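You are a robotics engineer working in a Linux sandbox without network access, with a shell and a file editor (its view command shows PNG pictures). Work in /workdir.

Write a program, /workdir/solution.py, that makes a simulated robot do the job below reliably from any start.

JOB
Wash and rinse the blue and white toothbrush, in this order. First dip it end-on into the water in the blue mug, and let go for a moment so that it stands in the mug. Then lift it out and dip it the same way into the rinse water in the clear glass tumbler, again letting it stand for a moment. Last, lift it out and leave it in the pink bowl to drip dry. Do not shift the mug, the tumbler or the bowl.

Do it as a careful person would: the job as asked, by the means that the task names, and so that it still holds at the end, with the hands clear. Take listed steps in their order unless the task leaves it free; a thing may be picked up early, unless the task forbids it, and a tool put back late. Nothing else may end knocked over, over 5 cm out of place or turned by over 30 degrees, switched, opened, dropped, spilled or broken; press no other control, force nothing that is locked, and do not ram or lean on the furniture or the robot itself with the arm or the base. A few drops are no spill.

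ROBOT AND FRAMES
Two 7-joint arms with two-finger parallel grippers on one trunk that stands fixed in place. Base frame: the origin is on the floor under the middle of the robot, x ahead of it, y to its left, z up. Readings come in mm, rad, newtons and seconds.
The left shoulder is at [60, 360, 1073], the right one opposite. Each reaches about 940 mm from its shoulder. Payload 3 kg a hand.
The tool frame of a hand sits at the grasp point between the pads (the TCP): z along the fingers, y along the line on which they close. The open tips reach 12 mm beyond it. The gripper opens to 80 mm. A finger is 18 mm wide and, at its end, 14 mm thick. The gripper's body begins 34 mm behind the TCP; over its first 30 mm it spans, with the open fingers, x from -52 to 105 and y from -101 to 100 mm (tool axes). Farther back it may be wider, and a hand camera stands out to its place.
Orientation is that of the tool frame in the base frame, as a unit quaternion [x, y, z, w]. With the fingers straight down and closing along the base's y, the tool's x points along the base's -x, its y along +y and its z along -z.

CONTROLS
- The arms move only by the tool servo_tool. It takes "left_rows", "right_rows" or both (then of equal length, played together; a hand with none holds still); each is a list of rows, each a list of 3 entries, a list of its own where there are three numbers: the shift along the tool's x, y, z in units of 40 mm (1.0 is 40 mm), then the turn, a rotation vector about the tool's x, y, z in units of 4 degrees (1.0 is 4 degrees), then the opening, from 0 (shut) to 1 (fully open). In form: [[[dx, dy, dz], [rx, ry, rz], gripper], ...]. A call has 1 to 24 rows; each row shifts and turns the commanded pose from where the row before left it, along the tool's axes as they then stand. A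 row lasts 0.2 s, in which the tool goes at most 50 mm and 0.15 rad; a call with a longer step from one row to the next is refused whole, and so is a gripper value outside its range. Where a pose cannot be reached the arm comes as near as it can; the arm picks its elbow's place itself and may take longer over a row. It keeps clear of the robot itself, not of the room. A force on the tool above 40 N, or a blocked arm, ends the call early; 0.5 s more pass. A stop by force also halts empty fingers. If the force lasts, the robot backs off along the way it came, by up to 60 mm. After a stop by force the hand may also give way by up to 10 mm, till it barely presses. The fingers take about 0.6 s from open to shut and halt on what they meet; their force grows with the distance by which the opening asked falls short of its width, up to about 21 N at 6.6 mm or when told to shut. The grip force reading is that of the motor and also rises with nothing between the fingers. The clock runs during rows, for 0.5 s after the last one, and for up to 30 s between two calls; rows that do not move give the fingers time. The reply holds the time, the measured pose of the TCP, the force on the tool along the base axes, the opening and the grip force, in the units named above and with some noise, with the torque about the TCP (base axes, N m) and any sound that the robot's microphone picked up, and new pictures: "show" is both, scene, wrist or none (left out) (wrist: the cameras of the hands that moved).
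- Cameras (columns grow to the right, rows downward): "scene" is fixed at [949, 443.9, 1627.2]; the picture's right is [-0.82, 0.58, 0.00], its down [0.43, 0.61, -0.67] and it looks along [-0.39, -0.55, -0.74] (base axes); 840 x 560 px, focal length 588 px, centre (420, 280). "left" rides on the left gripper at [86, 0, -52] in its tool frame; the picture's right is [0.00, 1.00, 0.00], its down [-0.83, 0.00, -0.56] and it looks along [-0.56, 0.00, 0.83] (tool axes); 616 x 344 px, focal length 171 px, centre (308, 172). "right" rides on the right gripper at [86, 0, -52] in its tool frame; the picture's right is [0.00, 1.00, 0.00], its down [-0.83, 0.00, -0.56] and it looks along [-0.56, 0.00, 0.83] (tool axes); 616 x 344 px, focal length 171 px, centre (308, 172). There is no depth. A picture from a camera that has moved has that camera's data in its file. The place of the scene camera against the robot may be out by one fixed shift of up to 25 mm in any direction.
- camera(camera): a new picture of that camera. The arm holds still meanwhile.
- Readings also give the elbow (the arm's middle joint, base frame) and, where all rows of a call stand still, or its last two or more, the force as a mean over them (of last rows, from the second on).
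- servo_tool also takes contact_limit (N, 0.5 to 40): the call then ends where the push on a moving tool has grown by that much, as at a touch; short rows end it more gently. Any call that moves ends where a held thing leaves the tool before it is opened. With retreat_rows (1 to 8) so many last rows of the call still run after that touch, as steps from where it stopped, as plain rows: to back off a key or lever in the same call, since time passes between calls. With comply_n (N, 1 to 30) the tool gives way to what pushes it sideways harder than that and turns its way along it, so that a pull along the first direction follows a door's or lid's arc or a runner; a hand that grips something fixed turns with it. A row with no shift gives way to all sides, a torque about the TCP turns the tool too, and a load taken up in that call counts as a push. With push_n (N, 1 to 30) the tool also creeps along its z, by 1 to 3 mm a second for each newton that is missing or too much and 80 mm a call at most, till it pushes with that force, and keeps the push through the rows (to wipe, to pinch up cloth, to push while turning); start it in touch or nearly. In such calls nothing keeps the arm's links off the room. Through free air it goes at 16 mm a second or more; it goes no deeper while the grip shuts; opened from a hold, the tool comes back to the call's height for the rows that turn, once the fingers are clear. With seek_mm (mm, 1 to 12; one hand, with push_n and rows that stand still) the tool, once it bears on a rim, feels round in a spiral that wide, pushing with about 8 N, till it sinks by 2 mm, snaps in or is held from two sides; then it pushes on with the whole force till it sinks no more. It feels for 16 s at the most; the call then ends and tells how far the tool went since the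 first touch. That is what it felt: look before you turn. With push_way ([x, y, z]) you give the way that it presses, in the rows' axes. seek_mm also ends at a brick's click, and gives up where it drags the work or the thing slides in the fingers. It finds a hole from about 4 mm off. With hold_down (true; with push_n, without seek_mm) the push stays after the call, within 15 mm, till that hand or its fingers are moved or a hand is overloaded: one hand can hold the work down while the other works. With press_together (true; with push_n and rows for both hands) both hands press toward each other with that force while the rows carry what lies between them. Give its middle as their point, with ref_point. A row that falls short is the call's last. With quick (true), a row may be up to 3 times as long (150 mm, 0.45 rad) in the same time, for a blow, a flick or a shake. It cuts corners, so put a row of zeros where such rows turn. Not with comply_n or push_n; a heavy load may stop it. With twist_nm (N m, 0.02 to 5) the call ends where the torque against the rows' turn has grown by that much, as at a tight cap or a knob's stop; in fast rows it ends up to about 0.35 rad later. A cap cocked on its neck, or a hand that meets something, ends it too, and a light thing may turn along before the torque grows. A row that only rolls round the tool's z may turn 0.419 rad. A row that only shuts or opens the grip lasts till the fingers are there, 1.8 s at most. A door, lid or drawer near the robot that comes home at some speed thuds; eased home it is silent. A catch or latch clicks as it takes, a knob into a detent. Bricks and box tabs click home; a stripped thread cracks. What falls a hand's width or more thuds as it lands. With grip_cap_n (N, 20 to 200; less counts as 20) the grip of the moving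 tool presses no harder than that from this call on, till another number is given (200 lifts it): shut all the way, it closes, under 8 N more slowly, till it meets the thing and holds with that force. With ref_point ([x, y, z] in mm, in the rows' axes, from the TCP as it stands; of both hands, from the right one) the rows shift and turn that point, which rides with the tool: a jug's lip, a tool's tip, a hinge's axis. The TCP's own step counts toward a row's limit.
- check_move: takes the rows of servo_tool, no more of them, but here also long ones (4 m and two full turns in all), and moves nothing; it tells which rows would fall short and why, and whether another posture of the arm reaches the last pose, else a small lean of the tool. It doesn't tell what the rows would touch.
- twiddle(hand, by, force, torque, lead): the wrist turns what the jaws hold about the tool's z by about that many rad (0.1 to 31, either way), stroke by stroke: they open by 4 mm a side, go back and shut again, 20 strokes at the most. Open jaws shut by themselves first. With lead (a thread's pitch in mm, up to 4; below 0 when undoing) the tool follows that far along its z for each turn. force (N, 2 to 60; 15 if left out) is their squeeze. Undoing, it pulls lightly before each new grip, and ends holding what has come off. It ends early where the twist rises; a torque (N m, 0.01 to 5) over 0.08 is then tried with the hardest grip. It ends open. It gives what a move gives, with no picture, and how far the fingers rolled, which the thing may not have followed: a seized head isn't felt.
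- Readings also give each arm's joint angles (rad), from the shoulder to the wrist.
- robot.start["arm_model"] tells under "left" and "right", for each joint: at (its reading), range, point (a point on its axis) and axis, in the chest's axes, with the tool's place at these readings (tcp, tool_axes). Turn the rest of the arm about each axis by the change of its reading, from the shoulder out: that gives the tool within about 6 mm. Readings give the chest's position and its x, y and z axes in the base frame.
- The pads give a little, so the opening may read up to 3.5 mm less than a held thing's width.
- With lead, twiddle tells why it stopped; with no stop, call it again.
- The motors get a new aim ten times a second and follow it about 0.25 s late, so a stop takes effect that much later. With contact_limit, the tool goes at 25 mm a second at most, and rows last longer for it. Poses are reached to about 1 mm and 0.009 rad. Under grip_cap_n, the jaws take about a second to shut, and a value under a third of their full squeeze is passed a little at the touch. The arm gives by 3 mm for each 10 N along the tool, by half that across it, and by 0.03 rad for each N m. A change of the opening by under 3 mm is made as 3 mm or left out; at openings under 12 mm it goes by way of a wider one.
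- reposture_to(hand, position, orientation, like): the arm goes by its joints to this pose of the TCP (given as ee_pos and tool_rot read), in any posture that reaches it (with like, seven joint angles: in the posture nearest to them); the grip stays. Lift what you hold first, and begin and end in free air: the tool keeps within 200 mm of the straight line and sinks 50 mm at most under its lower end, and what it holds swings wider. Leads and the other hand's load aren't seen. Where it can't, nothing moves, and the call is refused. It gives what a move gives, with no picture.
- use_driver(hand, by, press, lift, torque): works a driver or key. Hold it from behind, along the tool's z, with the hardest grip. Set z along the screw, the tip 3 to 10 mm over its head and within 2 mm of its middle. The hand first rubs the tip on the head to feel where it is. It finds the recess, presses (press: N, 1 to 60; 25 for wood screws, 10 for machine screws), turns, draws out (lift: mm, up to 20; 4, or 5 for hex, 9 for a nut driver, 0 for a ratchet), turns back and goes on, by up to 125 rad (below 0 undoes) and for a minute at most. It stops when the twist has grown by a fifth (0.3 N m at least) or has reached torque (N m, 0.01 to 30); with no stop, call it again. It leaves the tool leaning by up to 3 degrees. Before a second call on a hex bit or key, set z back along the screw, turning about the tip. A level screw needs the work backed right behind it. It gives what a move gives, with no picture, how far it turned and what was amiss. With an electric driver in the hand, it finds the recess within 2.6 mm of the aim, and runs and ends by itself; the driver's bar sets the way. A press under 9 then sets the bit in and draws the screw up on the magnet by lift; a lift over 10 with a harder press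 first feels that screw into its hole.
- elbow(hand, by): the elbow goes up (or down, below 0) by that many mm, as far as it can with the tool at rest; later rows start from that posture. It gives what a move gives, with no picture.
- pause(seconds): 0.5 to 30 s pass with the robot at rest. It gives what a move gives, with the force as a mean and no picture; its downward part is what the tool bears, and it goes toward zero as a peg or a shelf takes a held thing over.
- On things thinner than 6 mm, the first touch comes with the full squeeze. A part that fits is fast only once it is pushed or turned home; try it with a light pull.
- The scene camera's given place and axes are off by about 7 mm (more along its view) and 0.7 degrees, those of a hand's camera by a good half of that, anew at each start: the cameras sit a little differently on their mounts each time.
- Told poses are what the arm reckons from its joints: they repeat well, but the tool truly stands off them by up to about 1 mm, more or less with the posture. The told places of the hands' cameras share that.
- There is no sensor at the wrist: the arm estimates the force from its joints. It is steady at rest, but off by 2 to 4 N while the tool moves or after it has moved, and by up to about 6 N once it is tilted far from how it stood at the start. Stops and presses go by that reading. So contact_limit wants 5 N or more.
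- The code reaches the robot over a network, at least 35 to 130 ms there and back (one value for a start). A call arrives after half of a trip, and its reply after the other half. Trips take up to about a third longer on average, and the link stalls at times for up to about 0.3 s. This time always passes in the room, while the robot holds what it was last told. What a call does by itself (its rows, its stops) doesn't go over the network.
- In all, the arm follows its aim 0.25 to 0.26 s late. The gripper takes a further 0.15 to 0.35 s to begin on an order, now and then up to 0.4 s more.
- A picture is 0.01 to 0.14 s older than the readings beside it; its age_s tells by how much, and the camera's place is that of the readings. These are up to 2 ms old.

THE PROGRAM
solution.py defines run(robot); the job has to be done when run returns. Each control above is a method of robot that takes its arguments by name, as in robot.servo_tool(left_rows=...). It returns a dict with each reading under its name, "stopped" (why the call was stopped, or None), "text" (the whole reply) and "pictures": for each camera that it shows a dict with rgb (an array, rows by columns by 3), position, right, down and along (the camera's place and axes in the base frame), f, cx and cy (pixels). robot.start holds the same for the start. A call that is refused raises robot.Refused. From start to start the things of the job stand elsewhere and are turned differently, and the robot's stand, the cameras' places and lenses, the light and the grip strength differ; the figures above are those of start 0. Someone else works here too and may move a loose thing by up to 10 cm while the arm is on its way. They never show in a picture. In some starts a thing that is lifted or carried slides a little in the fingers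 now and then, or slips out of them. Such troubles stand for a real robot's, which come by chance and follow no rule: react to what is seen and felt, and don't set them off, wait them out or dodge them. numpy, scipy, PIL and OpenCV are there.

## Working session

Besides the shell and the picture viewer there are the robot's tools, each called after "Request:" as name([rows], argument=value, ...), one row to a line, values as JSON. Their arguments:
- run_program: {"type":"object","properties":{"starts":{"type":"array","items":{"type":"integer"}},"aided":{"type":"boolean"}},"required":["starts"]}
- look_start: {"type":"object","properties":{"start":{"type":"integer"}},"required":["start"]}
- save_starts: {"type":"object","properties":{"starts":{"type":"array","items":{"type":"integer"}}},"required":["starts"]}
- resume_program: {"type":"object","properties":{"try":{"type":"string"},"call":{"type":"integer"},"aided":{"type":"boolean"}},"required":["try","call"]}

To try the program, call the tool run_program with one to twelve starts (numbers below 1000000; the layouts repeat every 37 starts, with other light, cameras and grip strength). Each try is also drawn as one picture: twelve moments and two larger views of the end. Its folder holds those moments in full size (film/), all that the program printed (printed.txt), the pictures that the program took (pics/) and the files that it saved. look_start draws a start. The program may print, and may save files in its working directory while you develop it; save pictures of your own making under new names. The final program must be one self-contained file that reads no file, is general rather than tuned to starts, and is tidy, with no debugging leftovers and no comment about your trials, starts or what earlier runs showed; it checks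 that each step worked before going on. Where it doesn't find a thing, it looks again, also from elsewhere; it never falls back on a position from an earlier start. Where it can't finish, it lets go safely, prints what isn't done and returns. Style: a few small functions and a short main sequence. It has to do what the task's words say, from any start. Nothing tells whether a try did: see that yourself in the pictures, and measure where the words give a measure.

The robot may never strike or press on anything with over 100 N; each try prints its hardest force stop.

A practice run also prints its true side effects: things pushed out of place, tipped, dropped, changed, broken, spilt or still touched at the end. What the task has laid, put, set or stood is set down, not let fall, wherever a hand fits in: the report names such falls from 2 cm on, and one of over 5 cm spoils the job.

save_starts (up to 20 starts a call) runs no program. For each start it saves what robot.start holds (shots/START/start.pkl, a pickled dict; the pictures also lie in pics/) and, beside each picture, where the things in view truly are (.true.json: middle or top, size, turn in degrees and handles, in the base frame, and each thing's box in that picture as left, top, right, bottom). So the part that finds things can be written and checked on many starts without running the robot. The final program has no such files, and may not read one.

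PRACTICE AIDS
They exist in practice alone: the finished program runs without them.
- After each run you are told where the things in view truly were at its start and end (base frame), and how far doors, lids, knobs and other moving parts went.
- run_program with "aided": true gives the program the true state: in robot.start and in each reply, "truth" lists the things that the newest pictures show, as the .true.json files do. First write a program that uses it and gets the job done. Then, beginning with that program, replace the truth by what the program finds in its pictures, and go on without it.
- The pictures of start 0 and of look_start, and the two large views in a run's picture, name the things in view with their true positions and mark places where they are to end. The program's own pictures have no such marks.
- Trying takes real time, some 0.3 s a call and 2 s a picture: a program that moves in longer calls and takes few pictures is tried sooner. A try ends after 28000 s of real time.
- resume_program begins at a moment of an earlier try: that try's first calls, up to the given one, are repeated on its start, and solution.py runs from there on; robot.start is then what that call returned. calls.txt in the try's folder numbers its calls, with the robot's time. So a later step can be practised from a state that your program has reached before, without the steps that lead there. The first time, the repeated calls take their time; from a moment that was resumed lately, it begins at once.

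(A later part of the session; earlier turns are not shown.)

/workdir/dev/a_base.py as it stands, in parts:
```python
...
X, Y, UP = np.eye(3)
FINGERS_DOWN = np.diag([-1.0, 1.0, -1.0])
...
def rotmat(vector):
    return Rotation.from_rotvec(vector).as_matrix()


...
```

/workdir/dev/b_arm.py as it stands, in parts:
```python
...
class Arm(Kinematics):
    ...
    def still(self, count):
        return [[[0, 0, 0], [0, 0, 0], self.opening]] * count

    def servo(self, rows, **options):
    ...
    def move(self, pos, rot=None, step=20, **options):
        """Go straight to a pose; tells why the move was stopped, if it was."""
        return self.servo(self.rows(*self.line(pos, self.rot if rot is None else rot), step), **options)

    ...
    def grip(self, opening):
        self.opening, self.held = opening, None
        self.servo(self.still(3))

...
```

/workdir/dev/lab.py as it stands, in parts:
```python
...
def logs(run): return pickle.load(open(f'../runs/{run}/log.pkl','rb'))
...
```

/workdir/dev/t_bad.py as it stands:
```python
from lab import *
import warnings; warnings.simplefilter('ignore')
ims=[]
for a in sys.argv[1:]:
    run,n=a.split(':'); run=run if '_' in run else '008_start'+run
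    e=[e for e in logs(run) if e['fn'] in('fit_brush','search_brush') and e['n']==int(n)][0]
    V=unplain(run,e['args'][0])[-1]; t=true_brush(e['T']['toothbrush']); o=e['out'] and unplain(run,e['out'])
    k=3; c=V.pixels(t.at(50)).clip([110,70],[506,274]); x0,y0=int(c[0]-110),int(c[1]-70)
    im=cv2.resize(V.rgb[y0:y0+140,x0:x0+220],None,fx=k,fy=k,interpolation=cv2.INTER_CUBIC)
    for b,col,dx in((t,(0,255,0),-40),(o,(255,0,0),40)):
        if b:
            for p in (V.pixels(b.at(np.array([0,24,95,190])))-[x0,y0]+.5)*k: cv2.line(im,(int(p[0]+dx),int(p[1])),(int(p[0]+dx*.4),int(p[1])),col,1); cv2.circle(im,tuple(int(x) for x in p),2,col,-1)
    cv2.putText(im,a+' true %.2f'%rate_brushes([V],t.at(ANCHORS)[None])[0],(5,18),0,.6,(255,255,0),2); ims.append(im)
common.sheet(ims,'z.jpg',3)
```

View /workdir/dev/z.jpg

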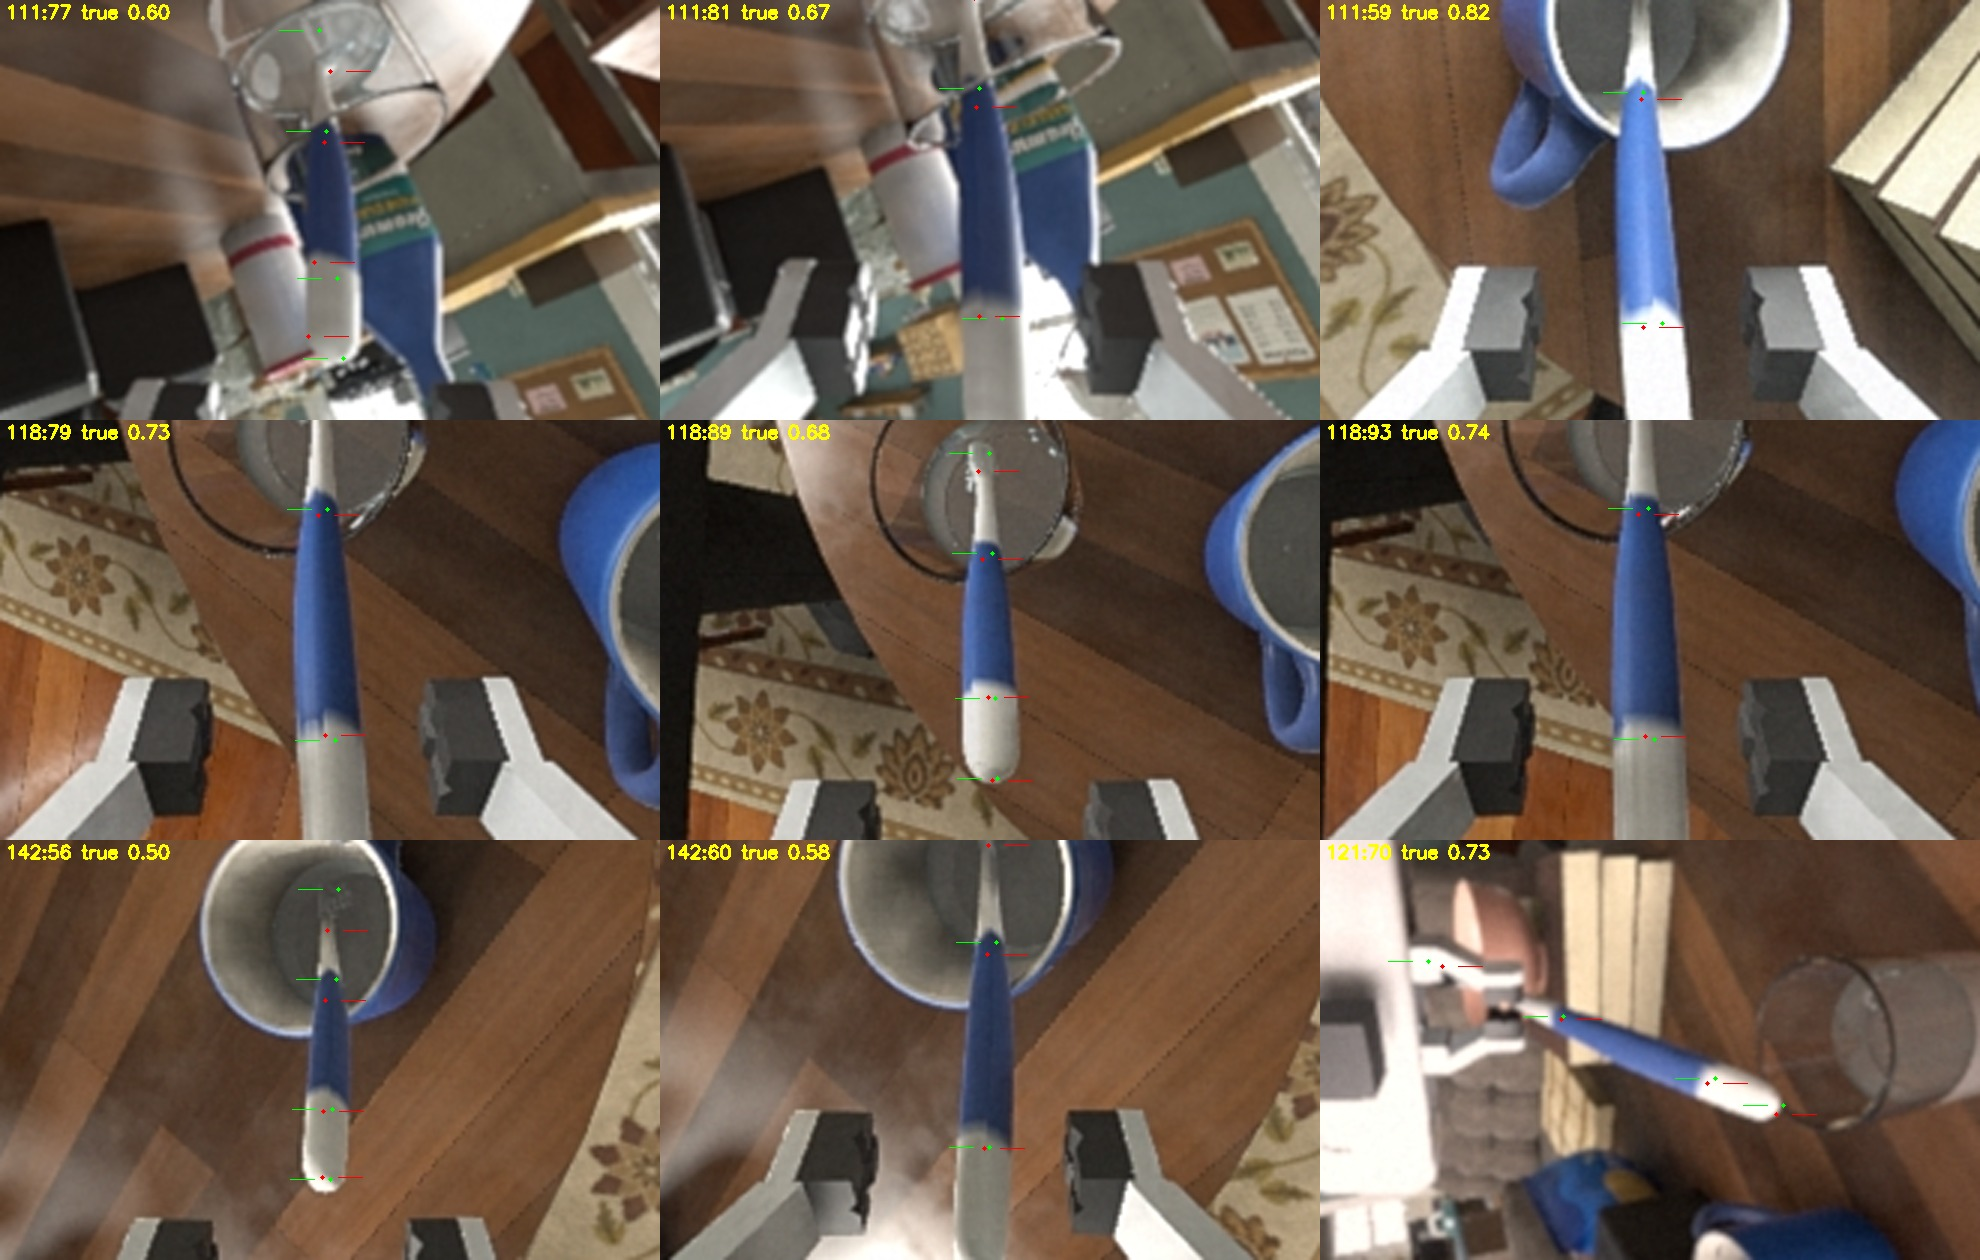

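```bash
cd /workdir/runs; sed -n '/^19[0-7] /,$p' 008_start111/trace.txt | grep -v "^[0-9]* servo_tool\|^== /[a-z_]*$\|grasp$" | cut -c1-170 | head -70; echo; sed -n '/^118 /,/^128 /p;/^138 /,/^141 /p;/^312 /,/^318 /p' 008_start132/trace.txt | cut -c1-220
```

```text
191 camera None None ([893.0, -134.0, 938.0], -137.0, 32, [866.0, 978.0])
    fit_brush /pick/grasp 1 score 0.76 [ 931. -102.  964.] [-0.66 -0.57 -0.48] err [ 2. -1. -2.] [-1. -1.  0.] [-4.  0.  3.]
    fit_brush /pick/grasp 4 score 0.76 [ 933. -103.  965.] [-0.66 -0.56 -0.5 ] err [ 4. -2. -2.] [ 1.  0. -1.] [-2.  3.  0.]
== /put/hover ('right', 0.11, array([ 876., -104.,  972.]), array([-45.,   0.,   9.]), array([1., 0., 0.]))
197 camera None None ([883.0, -92.0, 1050.0], -120.0, 37, [967.0, 1094.0])
    fit_brush /put 1 score 0.81 [ 907.  -50. 1083.] [-0.39 -0.69 -0.61] err [ 1.  3. -1.] [ 2.  3. -3.] [ 3.  4. -4.]
!! /put the pink bowl is not to be seen
198 pause 597.7 None ([400.0, 401.0, 1260.0], 40.2) ([888.0, -83.0, 1063.0], 13.8) ([883.0, -92.0, 1049.0], -120.0, 37, [967.0, 1094.0])
== /lay_down/hover ('right', 7.64, array([583., 203., 763.]), array([-43.,   1.,   7.]), array([ 1.  , -0.01,  0.02]))
== /pick/grasp/hover ('left', 0.16, array([585., 204., 766.]), array([-39.,   0.,  24.]), array([ 0.95,  0.  , -0.31]))
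208 camera None None ([594.0, 216.0, 754.0], 45.0, 0, [750.0, 767.0])
    fit_brush /pick/grasp 1 score 0.95 [552. 176. 754.] [0.71 0.71 0.01] err [-1.  1.  1.] [-1.  1.  1.] [-1.  0.  2.]
210 camera None None ([594.0, 216.0, 754.0], 45.0, 0, [750.0, 767.0])
    fit_brush /pick/grasp 1 score 0.95 [552. 177. 754.] [ 0.71  0.71 -0.  ] err [-1.  1.  0.] [-1.  1.  0.] [-1.  0. -0.]
    fit_brush /pick/grasp 2 score 0.95 [552. 177. 754.] [ 0.71  0.7  -0.  ] err [-1.  1.  0.] [-1.  0.  0.] [-1.  0. -0.]
212 camera None None ([594.0, 216.0, 754.0], 45.0, 0, [750.0, 767.0])
    fit_brush /pick/grasp 1 score 0.94 [553. 177. 755.] [ 0.71  0.71 -0.01] err [-1.  1.  1.] [-0.  1.  0.] [-0.  1. -0.]
    fit_brush /pick/grasp 3 score 0.95 [553. 177. 755.] [ 0.71  0.7  -0.01] err [-1.  1.  1.] [-0.  1.  0.] [-0.  1. -0.]
214 camera None None ([594.0, 216.0, 754.0], 45.0, 0, [750.0, 767.0])
    fit_brush /pick/grasp 1 score 0.85 [554. 177. 755.] [ 0.7   0.71 -0.01] err [1. 2. 1.] [0. 2. 0.] [ 0.  3. -1.]
    fit_brush /pick/grasp 4 score 0.9 [553. 177. 755.] [ 0.71  0.7  -0.01] err [-1.  1.  1.] [-0.  1.  0.] [ 0.  0. -0.]
== /hand_over/hover ('left', 0.48, array([ 672., -135., 1073.]), array([-39.,   0.,  24.]), array([ 0.95,  0.  , -0.31]))
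== /hand_over/grasp/hover ('right', 0.88, array([ 668., -159., 1069.]), array([ -0.,  -0., -22.]), array([0., 0., 1.]))
222 camera None None ([674.0, -127.0, 1061.0], 80.0, 18, [1017.0, 1090.0])
    fit_brush /hand_over/grasp 1 score 0.48 [ 671. -129. 1054.] [ 0.12  0.85 -0.51] err [  5.  49. -28.] [  2.  42. -45.] [ -3.  34. -65.]
== /lay_down/hover ('left', 12.07, array([575., 191., 769.]), array([15., -3., 13.]), array([ 1.  , -0.03, -0.04]))
== /pick/grasp/hover ('left', 0.09, array([601., 220., 767.]), array([-27.,   0.,   1.]), array([0.93, 0.  , 0.37]))
232 camera None None ([586.0, 201.0, 754.0], 43.0, 0, [750.0, 767.0])
    fit_brush /pick/grasp 1 score 0.86 [547. 167. 757.] [0.73 0.68 0.  ] err [2. 5. 3.] [2. 5. 3.] [2. 5. 3.]
== /pick/grasp/hover ('left', 0.2, array([579., 197., 765.]), array([-39.,   0.,  24.]), array([ 0.95,  0.  , -0.31]))
236 camera None None ([586.0, 201.0, 754.0], 43.0, 0, [750.0, 767.0])
    fit_brush /pick/grasp 1 score 0.95 [544. 163. 755.] [ 0.73  0.69 -0.  ] err [-1.  1.  1.] [-1.  2.  0.] [-2.  2. -0.]
238 camera None None ([586.0, 201.0, 754.0], 43.0, 0, [750.0, 767.0])
    fit_brush /pick/grasp 1 score 0.95 [543. 163. 754.] [ 0.73  0.69 -0.  ] err [-1.  1.  0.] [-1.  1.  0.] [-2.  2. -0.]
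    fit_brush /pick/grasp 2 score 0.95 [544. 163. 755.] [ 0.73  0.69 -0.01] err [-1.  1.  1.] [-1.  2.  0.] [-1.  2. -1.]
240 camera None None ([586.0, 201.0, 754.0], 43.0, 0, [750.0, 767.0])
    fit_brush /pick/grasp 1 score 0.94 [544. 163. 754.] [ 0.73  0.68 -0.  ] err [-0.  1.  0.] [-0.  1.  0.] [-0.  1. -0.]
    fit_brush /pick/grasp 3 score 0.94 [544. 163. 754.] [ 0.73  0.69 -0.  ] err [-0.  1.  0.] [-1.  1.  0.] [-1.  2. -0.]
242 camera None None ([586.0, 201.0, 754.0], 43.0, 0, [750.0, 767.0])
    fit_brush /pick/grasp 1 score 0.84 [543. 165. 755.] [ 0.74  0.67 -0.01] err [-1.  2.  0.] [-0.  1. -0.] [ 1.  0. -1.]
    fit_brush /pick/grasp 4 score 0.9 [544. 163. 755.] [ 0.73  0.68 -0.01] err [-1.  1.  0.] [-1.  1. -1.] [-1.  1. -2.]
== /hand_over/hover ('left', 0.48, array([ 672., -135., 1073.]), array([-39.,   0.,  24.]), array([ 0.95,  0.  , -0.31]))
== /hand_over/grasp/hover ('right', 0.88, array([ 668., -159., 1069.]), array([ -0.,  -0., -22.]), array([0., 0., 1.]))
250 camera None None ([674.0, -126.0, 1060.0], 80.0, 17, [1018.0, 1089.0])
    fit_brush /hand_over/grasp 1 score 0.64 [ 648. -136. 1047.] [ 0.33  0.85 -0.41] err [-13.  42. -32.] [ -0.  34. -41.] [ 14.  26. -52.]
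== /lay_down/hover ('left', 10.1, array([600., 185., 781.]), array([  9., -24.,  25.]), array([ 0.97,  0.18, -0.15]))
== /pick/grasp/hover ('left', 0.09, array([601., 221., 767.]), array([-27.,   0.,   1.]), array([0.93, 0.  , 0.37]))
260 camera None None ([608.0, 198.0, 754.0], 55.0, 0, [750.0, 767.0])
    fit_brush /pick/grasp 1 score 0.96 [574. 151. 754.] [0.57 0.82 0.01] err [-1.  0.  0.] [-2.  1.  1.] [-2.  1.  3.]

118 camera None None ([606.0, 38.0, 754.0], -90.0, 0, [750.0, 767.0])
    fit_brush /pick/grasp 1 score 0.88 [605.  95. 752.] [ 0.01 -1.   -0.  ] err [-1. -0. -2.] [-0. -0. -3.] [ 0. -0. -3.]
119 servo_tool 318.8 None ([399.0, 399.0, 1259.0], 39.8) ([607.0, -9.0, 820.0], 40.2) ([606.0, 38.0, 754.0], -90.0, 0, [750.0, 767.0])
120 camera None None ([606.0, 38.0, 754.0], -90.0, 0, [750.0, 767.0])
    fit_brush /pick/grasp 1 score 0.8 [602.  95. 752.] [ 0.03 -1.   -0.01] err [-3. -0. -2.] [-1. -0. -3.] [ 0. -0. -4.]
    fit_brush /pick/grasp 2 score 0.82 [606.  95. 752.] [ 0.01 -1.   -0.01] err [-0. -0. -2.] [ 0. -0. -3.] [ 0. -0. -4.]
121 servo_tool 321.7 None ([399.0, 399.0, 1259.0], 39.8) ([607.0, -11.0, 791.0], 40.2) ([606.0, 38.0, 754.0], -90.0, 0, [750.0, 767.0])
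122 camera None None ([606.0, 38.0, 754.0], -90.0, 0, [750.0, 767.0])
    fit_brush /pick/grasp 1 score 0.69 [599.  95. 751.] [ 0.05 -1.    0.01] err [-6. -0. -3.] [-2.  0. -3.] [ 3.  0. -2.]
    fit_brush /pick/grasp 3 score 0.75 [607.  96. 751.] [ 0.   -1.    0.01] err [ 1.  0. -3.] [ 0.  0. -3.] [-0.  0. -2.]
123 servo_tool 325.1 None ([399.0, 399.0, 1259.0], 39.8) ([607.0, -9.0, 762.0], 40.6) ([606.0, 38.0, 754.0], -90.0, 0, [750.0, 767.0])
124 camera None None ([606.0, 38.0, 754.0], -90.0, 0, [750.0, 767.0])
    fit_brush /pick/grasp 1 score 0.57 [599.  96. 750.] [ 0.04 -1.    0.  ] err [-6.  0. -3.] [-3.  0. -3.] [ 1.  0. -3.]
    fit_brush /pick/grasp 4 score 0.67 [607.  96. 752.] [ 0.   -1.   -0.01] err [ 0.  1. -2.] [ 0.  1. -3.] [-0.  1. -4.]
125 servo_tool 327.8 None ([399.0, 399.0, 1259.0], 39.8) ([607.0, -9.0, 762.0], 40.6) ([606.0, 38.0, 754.0], -90.0, 0, [750.0, 767.0])
126 servo_tool 328.7 stopped in row 1 (right hand): the force on the tool passed its limit at 40 N (the readings are from after the stop); the commanded pose is now the measured one ([399.0, 399.0, 1259.0], 39.8) ([607.0
127 servo_tool 331.9 None ([399.0, 399.0, 1259.0], 39.8) ([607.0, -10.0, 902.0], 0.0) ([606.0, 38.0, 754.0], -89.0, 0, [750.0, 767.0])
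!! /pick the brush has slipped out of the fingers
== /glance
128 pause 333.9 None ([399.0, 399.0, 1259.0], 39.8) ([607.0, -9.0, 902.0], 0.0) ([606.0, 38.0, 754.0], -89.0, 0, [750.0, 767.0])
138 camera None None ([606.0, 38.0, 754.0], -89.0, 0, [750.0, 767.0])
    fit_brush /pick/grasp 1 score 0.61 [599.  95. 751.] [ 0.06 -1.    0.  ] err [-6.  0. -3.] [-3.  1. -3.] [ 1.  1. -3.]
    fit_brush /pick/grasp 4 score 0.68 [607.  93. 753.] [ 0.01 -1.   -0.01] err [ 2. -2. -2.] [ 1. -2. -3.] [ 0. -2. -4.]
139 servo_tool 350.2 None ([399.0, 399.0, 1259.0], 39.8) ([608.0, -10.0, 762.0], 39.8) ([606.0, 38.0, 754.0], -89.0, 0, [750.0, 767.0])
140 servo_tool 351.3 stopped in row 1 (right hand): the force on the tool passed its limit at 40 N (the readings are from after the stop); the commanded pose is now the measured one ([399.0, 399.0, 1259.0], 39.8) ([609.0
141 servo_tool 352.6 None ([399.0, 399.0, 1259.0], 39.8) ([609.0, -10.0, 762.0], 39.4) ([608.0, 39.0, 754.0], -90.0, 11, [749.0, 768.0])
312 servo_tool 820.6 None ([401.0, 401.0, 1262.0], 39.8) ([655.0, 96.0, 794.0], 40.2) ([650.0, 125.0, 757.0], -89.0, 174, [741.0, 768.0])
313 camera None None ([650.0, 125.0, 757.0], -89.0, 174, [741.0, 768.0])
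    fit_brush /pick/grasp 1 score 0.75 [645. 178. 749.] [ 0.09 -1.    0.04] err [-2. -4. -5.] [ 4. -4. -6.] [10. -4. -7.]
    fit_brush /pick/grasp 3 score 0.72 [645. 179. 748.] [ 0.08 -1.    0.06] err [-2. -3. -5.] [ 2. -2. -5.] [ 8. -2. -5.]
314 servo_tool 824.0 None ([401.0, 401.0, 1262.0], 39.8) ([652.0, 95.0, 764.0], 40.2) ([650.0, 125.0, 757.0], -89.0, 174, [741.0, 768.0])
315 camera None None ([650.0, 125.0, 757.0], -89.0, 174, [741.0, 768.0])
    fit_brush /pick/grasp 1 score 0.5 [652. 190. 752.] [ 0.03 -1.    0.  ] err [ 4.  8. -3.] [ 4.  8. -7.] [  5.   8. -11.]
    fit_brush /pick/grasp 4 score 0.61 [652. 185. 752.] [ 0.05 -1.    0.01] err [ 4.  3. -3.] [ 6.  3. -7.] [ 10.   3. -10.]
316 servo_tool 826.9 stopped in row 4 (right hand): the force on the tool passed its limit at 40 N (the readings are from after the stop); the commanded pose is now the measured one ([401.0, 401.0, 1262.0], 39.8) ([655.0
317 servo_tool 828.5 None ([401.0, 401.0, 1262.0], 39.8) ([655.0, 98.0, 765.0], 12.9) ([667.0, 118.0, 759.0], -123.0, 174, [742.0, 773.0])
318 servo_tool 831.6 None ([401.0, 401.0, 1262.0], 39.8) ([655.0, 97.0, 903.0], 12.9) ([667.0, 117.0, 898.0], -123.0, 174, [881.0, 912.0])
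```

```bash
cd /workdir/runs; grep "hover (" 008_start137/trace.txt | cut -c1-170 | head -20;  sed -n '/^11[6-9] /,/^122 /p' 008_start137/trace.txt | cut -c1-200; cd ../dev; python - <<'EOF'
from lab import *
for s in (111,112,115,118,121,132,137,142):
    print(s,[round(float(e['out'][0]),1) for e in logs(f'008_start{s}') if e['fn']=='relief'])
EOF
cd ../runs; sed -n '/^20 /,/^27 /p' 008_start121/trace.txt | cut -c1-200
```

```text
== /pick/grasp/hover ('left', 0.09, array([583.,  22., 764.]), array([-46.,   0.,  -6.]), array([0.93, 0.  , 0.37]))
== /put/hover ('left', 0.66, array([ 611., -192.,  898.]), array([-46.,   0.,  -6.]), array([0.93, 0.  , 0.37]))
== /put/hover ('left', 0.82, array([ 580., -283.,  897.]), array([-47.,  -0.,  -7.]), array([0.93, 0.01, 0.36]))
== /put/hover ('left', 0.67, array([ 604., -348.,  897.]), array([-46.,  -0.,  -7.]), array([0.93, 0.01, 0.37]))
== /put/hover ('left', 0.68, array([ 603., -347.,  898.]), array([-46.,  -2.,  -7.]), array([0.93, 0.03, 0.37]))
== /lay_down/hover ('left', 7.67, array([591., -19., 766.]), array([-47.,  -2.,  -6.]), array([0.92, 0.03, 0.39]))
== /pick/grasp/hover ('left', 0.18, array([591.,  20., 764.]), array([-85.,   0.,   9.]), array([1., 0., 0.]))
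== /hand_over/hover ('left', 0.45, array([679., -97., 980.]), array([-85.,   0.,   9.]), array([1., 0., 0.]))
== /hand_over/grasp/hover ('right', 0.89, array([ 668., -159.,  988.]), array([ -0.,  -0., -22.]), array([0., 0., 1.]))
== /put/hover ('right', 0.83, array([ 669., -494.,  915.]), array([ -0.,  -0., -22.]), array([0., 0., 1.]))
== /put/hover ('right', 0.83, array([ 682., -511.,  914.]), array([ -1.,   2., -24.]), array([ 0.  , -0.03,  1.  ]))
== /put/hover ('right', 0.9, array([ 657., -464.,  915.]), array([  5.,   1., -21.]), array([-0.07, -0.02,  1.  ]))
== /put/hover ('right', 0.9, array([ 528., -378.,  914.]), array([  6.,   1., -21.]), array([-0.08, -0.02,  1.  ]))
== /put/hover ('right', 0.89, array([ 432., -314.,  914.]), array([  6.,   0., -22.]), array([-0.09, -0.02,  1.  ]))
== /put/hover ('right', 0.64, array([ 349., -233.,  913.]), array([  7.,   0., -22.]), array([-0.09, -0.02,  1.  ]))
== /lay_down/hover ('right', 0.76, array([598., -30., 836.]), array([  7.,   0., -21.]), array([-0.09, -0.03,  1.  ]))
== /pick/grasp/hover ('left', 0.71, array([601., -29., 841.]), array([ -0.,  -0., -22.]), array([0., 0., 1.]))
== /pick/grasp/hover ('left', 0.71, array([575., -19., 838.]), array([ -0.,  -0., -22.]), array([0., 0., 1.]))
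== /pick/grasp/hover ('right', 0.05, array([593., -15., 764.]), array([-27.,   0.,   1.]), array([0.93, 0.  , 0.37]))
== /pick/grasp/hover ('left', 0.09, array([650., -18., 763.]), array([-85.,   0.,   9.]), array([1., 0., 0.]))
116 camera None None ([624.0, -18.0, 754.0], -1.0, 0, [750.0, 767.0])
    fit_brush /pick/grasp 1 score 0.96 [567. -17. 753.] [ 1.   -0.02 -0.  ] err [ 0.  0. -1.] [ 0.  0. -1.] [ 0.  0. -1.]
    fit_brush /pick/grasp 3 score 0.96 [568. -16. 754.] [ 1.   -0.02 -0.01] err [ 1.  1. -1.] [ 1.  0. -1.] [ 1. -0. -1.]
117 servo_tool 329.2 None ([400.0, 400.0, 1261.0], 40.0) ([592.0, -17.0, 765.0], 40.3) ([624.0, -18.0, 754.0], -1.0, 0, [750.0, 767.0])
118 camera None None ([624.0, -18.0, 754.0], -1.0, 0, [750.0, 767.0])
    fit_brush /pick/grasp 1 score 0.96 [567. -17. 754.] [ 1.   -0.01 -0.01] err [ 0.  0. -0.] [ 0.  1. -1.] [ 0.  1. -1.]
    fit_brush /pick/grasp 4 score 0.96 [568. -17. 755.] [ 1.   -0.02 -0.01] err [1. 0. 0.] [ 0.  0. -1.] [ 0.  0. -2.]
119 servo_tool 332.2 None ([400.0, 400.0, 1261.0], 40.0) ([592.0, -16.0, 765.0], 40.3) ([624.0, -18.0, 754.0], -1.0, 0, [750.0, 767.0])
120 servo_tool 333.3 stopped in row 1 (right hand): the force on the tool passed its limit at 40 N (the readings are from after the stop); the commanded pose is now the measured one ([400.0, 400.0, 12
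121 servo_tool 334.7 None ([400.0, 400.0, 1261.0], 40.0) ([593.0, -16.0, 765.0], 39.6) ([624.0, -17.0, 754.0], -1.0, 0, [750.0, 767.0])
122 servo_tool 336.9 None ([400.0, 400.0, 1261.0], 40.0) ([592.0, -16.0, 865.0], 39.6) ([624.0, -17.0, 754.0], -1.0, 0, [750.0, 767.0])
111 [749.0, 749.8, 750.9, 749.7, 749.3, 749.9]
112 [749.9]
115 [750.0]
118 [749.9, 750.3]
121 [754.1, 754.2]
132 [746.9, 747.3, 747.4, 749.3, 748.3]
137 [748.9, 750.0]
142 [749.7]
20 camera None None ([582.0, -43.0, 754.0], 23.0, 0, [750.0, 767.0])
    fit_brush /pick/grasp 1 score 0.92 [532. -65. 757.] [0.92 0.4  0.01] err [3. 0. 3.] [2. 1. 3.] [2. 2. 4.]
    fit_brush /pick/grasp 3 score 0.93 [532. -65. 756.] [0.92 0.4  0.01] err [2. 1. 3.] [2. 1. 3.] [2. 2. 4.]
21 servo_tool 73.5 None ([400.0, 400.0, 1261.0], 40.0) ([628.0, -23.0, 767.0], 40.0) ([582.0, -43.0, 754.0], 23.0, 0, [750.0, 767.0])
22 camera None None ([582.0, -43.0, 754.0], 23.0, 0, [750.0, 767.0])
    fit_brush /pick/grasp 1 score 0.79 [536. -63. 758.] [ 0.92  0.39 -0.01] err [6. 2. 4.] [6. 2. 4.] [6. 2. 3.]
    fit_brush /pick/grasp 4 score 0.88 [532. -64. 757.] [0.92 0.39 0.  ] err [2. 1. 3.] [2. 1. 3.] [2. 1. 3.]
23 servo_tool 76.1 None ([400.0, 400.0, 1261.0], 40.0) ([628.0, -23.0, 767.0], 40.0) ([582.0, -43.0, 754.0], 23.0, 0, [750.0, 767.0])
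24 servo_tool 77.8 None ([400.0, 400.0, 1261.0], 40.0) ([628.0, -23.0, 767.0], 9.4) ([582.0, -43.0, 754.0], 23.0, 1, [750.0, 767.0])
25 servo_tool 80.0 stopped in row 10 (right hand): the held thing left the tool; the commanded pose is now the measured one ([400.0, 400.0, 1261.0], 40.0) ([628.0, -23.0, 871.0], 0.0) ([602.0, -29.0, 
!! /pick the brush has slipped out of the fingers
== /glance
26 pause 82.1 None ([400.0, 400.0, 1261.0], 40.0) ([628.0, -23.0, 871.0], 0.0) ([603.0, -29.0, 754.0], 24.0, 0, [750.0, 767.0])
27 camera None None ([603.0, -29.0, 754.0], 24.0, 0, [750.0, 767.0])
```

```bash
cd /workdir/dev; cat > e5.py <<'EOF'

def run(robot):
    arm = Arm(robot, "right")
    for slant in (0, 22):
        rot = rotmat(np.radians(slant) * Y) @ FINGERS_DOWN
        arm.opening = 0.5
        arm.move(np.array([610., -150, 790]), rot, step=36)
        for o in (1, 0.5, 0.15):
            arm.grip(o); arm.move(np.array([610., -150, 772]), rot)
            s = arm.move(np.array([610., -150, 755]), rot, step=1.2, contact_limit=6)
            r = robot.pause(seconds=0.5)
            print(slant, o, bool(s), arm.pos[2], r['right_ee_pos'][2], r['right_contact_force'])
            arm.move(arm.pos + 8 * UP)
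        for lift in (2, 1.5, 1, 0.5):
            arm.grip(0.5); arm.move(np.array([610., -150, 772]), rot)
            s = arm.move(np.array([610., -150, 755]), rot, step=1.2, contact_limit=6); z = arm.pos[2]
            arm.move(arm.pos + lift * UP); z1 = arm.pos[2]
            arm.opening = 0.15; s = arm.servo(arm.still(3)); r = robot.pause(seconds=0.5)
            print(' lift', lift, z, z1, arm.pos[2], bool(s), arm.width, r['right_contact_force'])
            arm.move(arm.pos + 8 * UP)
EOF
cat a_base.py b_arm.py c_things.py c_see.py e5.py > ../solution.py; OMP_NUM_THREADS=1 python t_bad.py 111:222 111:250 132:124 132:315 111:92 132:120 2>&1 | tail -3
```

```text
(no output)
```

Request:
run_program(starts=[0], aided=true)

```text
start 0: the program ran to its end; ended at 146 s after 88 calls; force stops 0; side effects: none; picture: runs/009_start0/film.png
truly, at the start (base frame, mm): toothbrush middle [629.0, 188.0, 758.0], turned -86.0 degrees; mug middle [600.0, 7.0, 797.0], turned -152.0 degrees; tumbler middle [728.0, 218.0, 796.0], turned 171.0 degrees; pink bowl middle [835.0, -180.0, 899.0], turned 90.0 degrees
truly, at the end (base frame, mm): toothbrush middle [629.0, 188.0, 758.0], turned -86.0 degrees; mug middle [600.0, 7.0, 797.0], turned -152.0 degrees; tumbler middle [728.0, 218.0, 796.0], turned 171.0 degrees; pink bowl middle [835.0, -180.0, 899.0], turned 90.0 degrees; book middle [850.0, -220.0, 768.0], turned 108.0 degrees; book middle [850.0, -216.0, 805.0], turned 111.0 degrees; book middle [850.0, -212.0, 842.0], turned 114.0 degrees
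0 1 True 762.1 762.1 [4.6, 1.8, 1.2]
0 0.5 True 762.2 762.2 [3.9, 1.5, 0.7]
0 0.15 True 762.0 762.0 [0.8, 0.6, 1.7]
 lift 2 762.3 764.5 764.5 False 12.1 [2.2, 1.1, 1.9]
 lift 1.5 762.2 763.2 763.1 False 12.1 [2.6, 0.1, 2.3]
 lift 1 762.0 763.0 763.0 False 12.1 [2.2, 0.6, 0.7]
 lift 0.5 762.3 762.3 762.3 False 12.1 [1.0, 1.0, 0.6]
22 1 True 764.4 764.5 [1.1, -0.9, -0.3]
22 0.5 True 764.5 764.5 [0.7, -1.8, 0.2]
22 0.15 True 764.4 764.4 [2.2, -2.1, 0.8]
 lift 2 764.7 766.9 766.9 False 12.1 [1.8, 0.0, 0.4]
 lift 1.5 764.5 765.6 765.6 False 12.1 [2.1, -0.8, 1.1]
 lift 1 764.6 765.6 765.5 False 12.1 [1.4, -0.7, 0.9]
 lift 0.5 764.6 764.6 765.0 False 12.1 [2.3, -1.4, -0.2]
```

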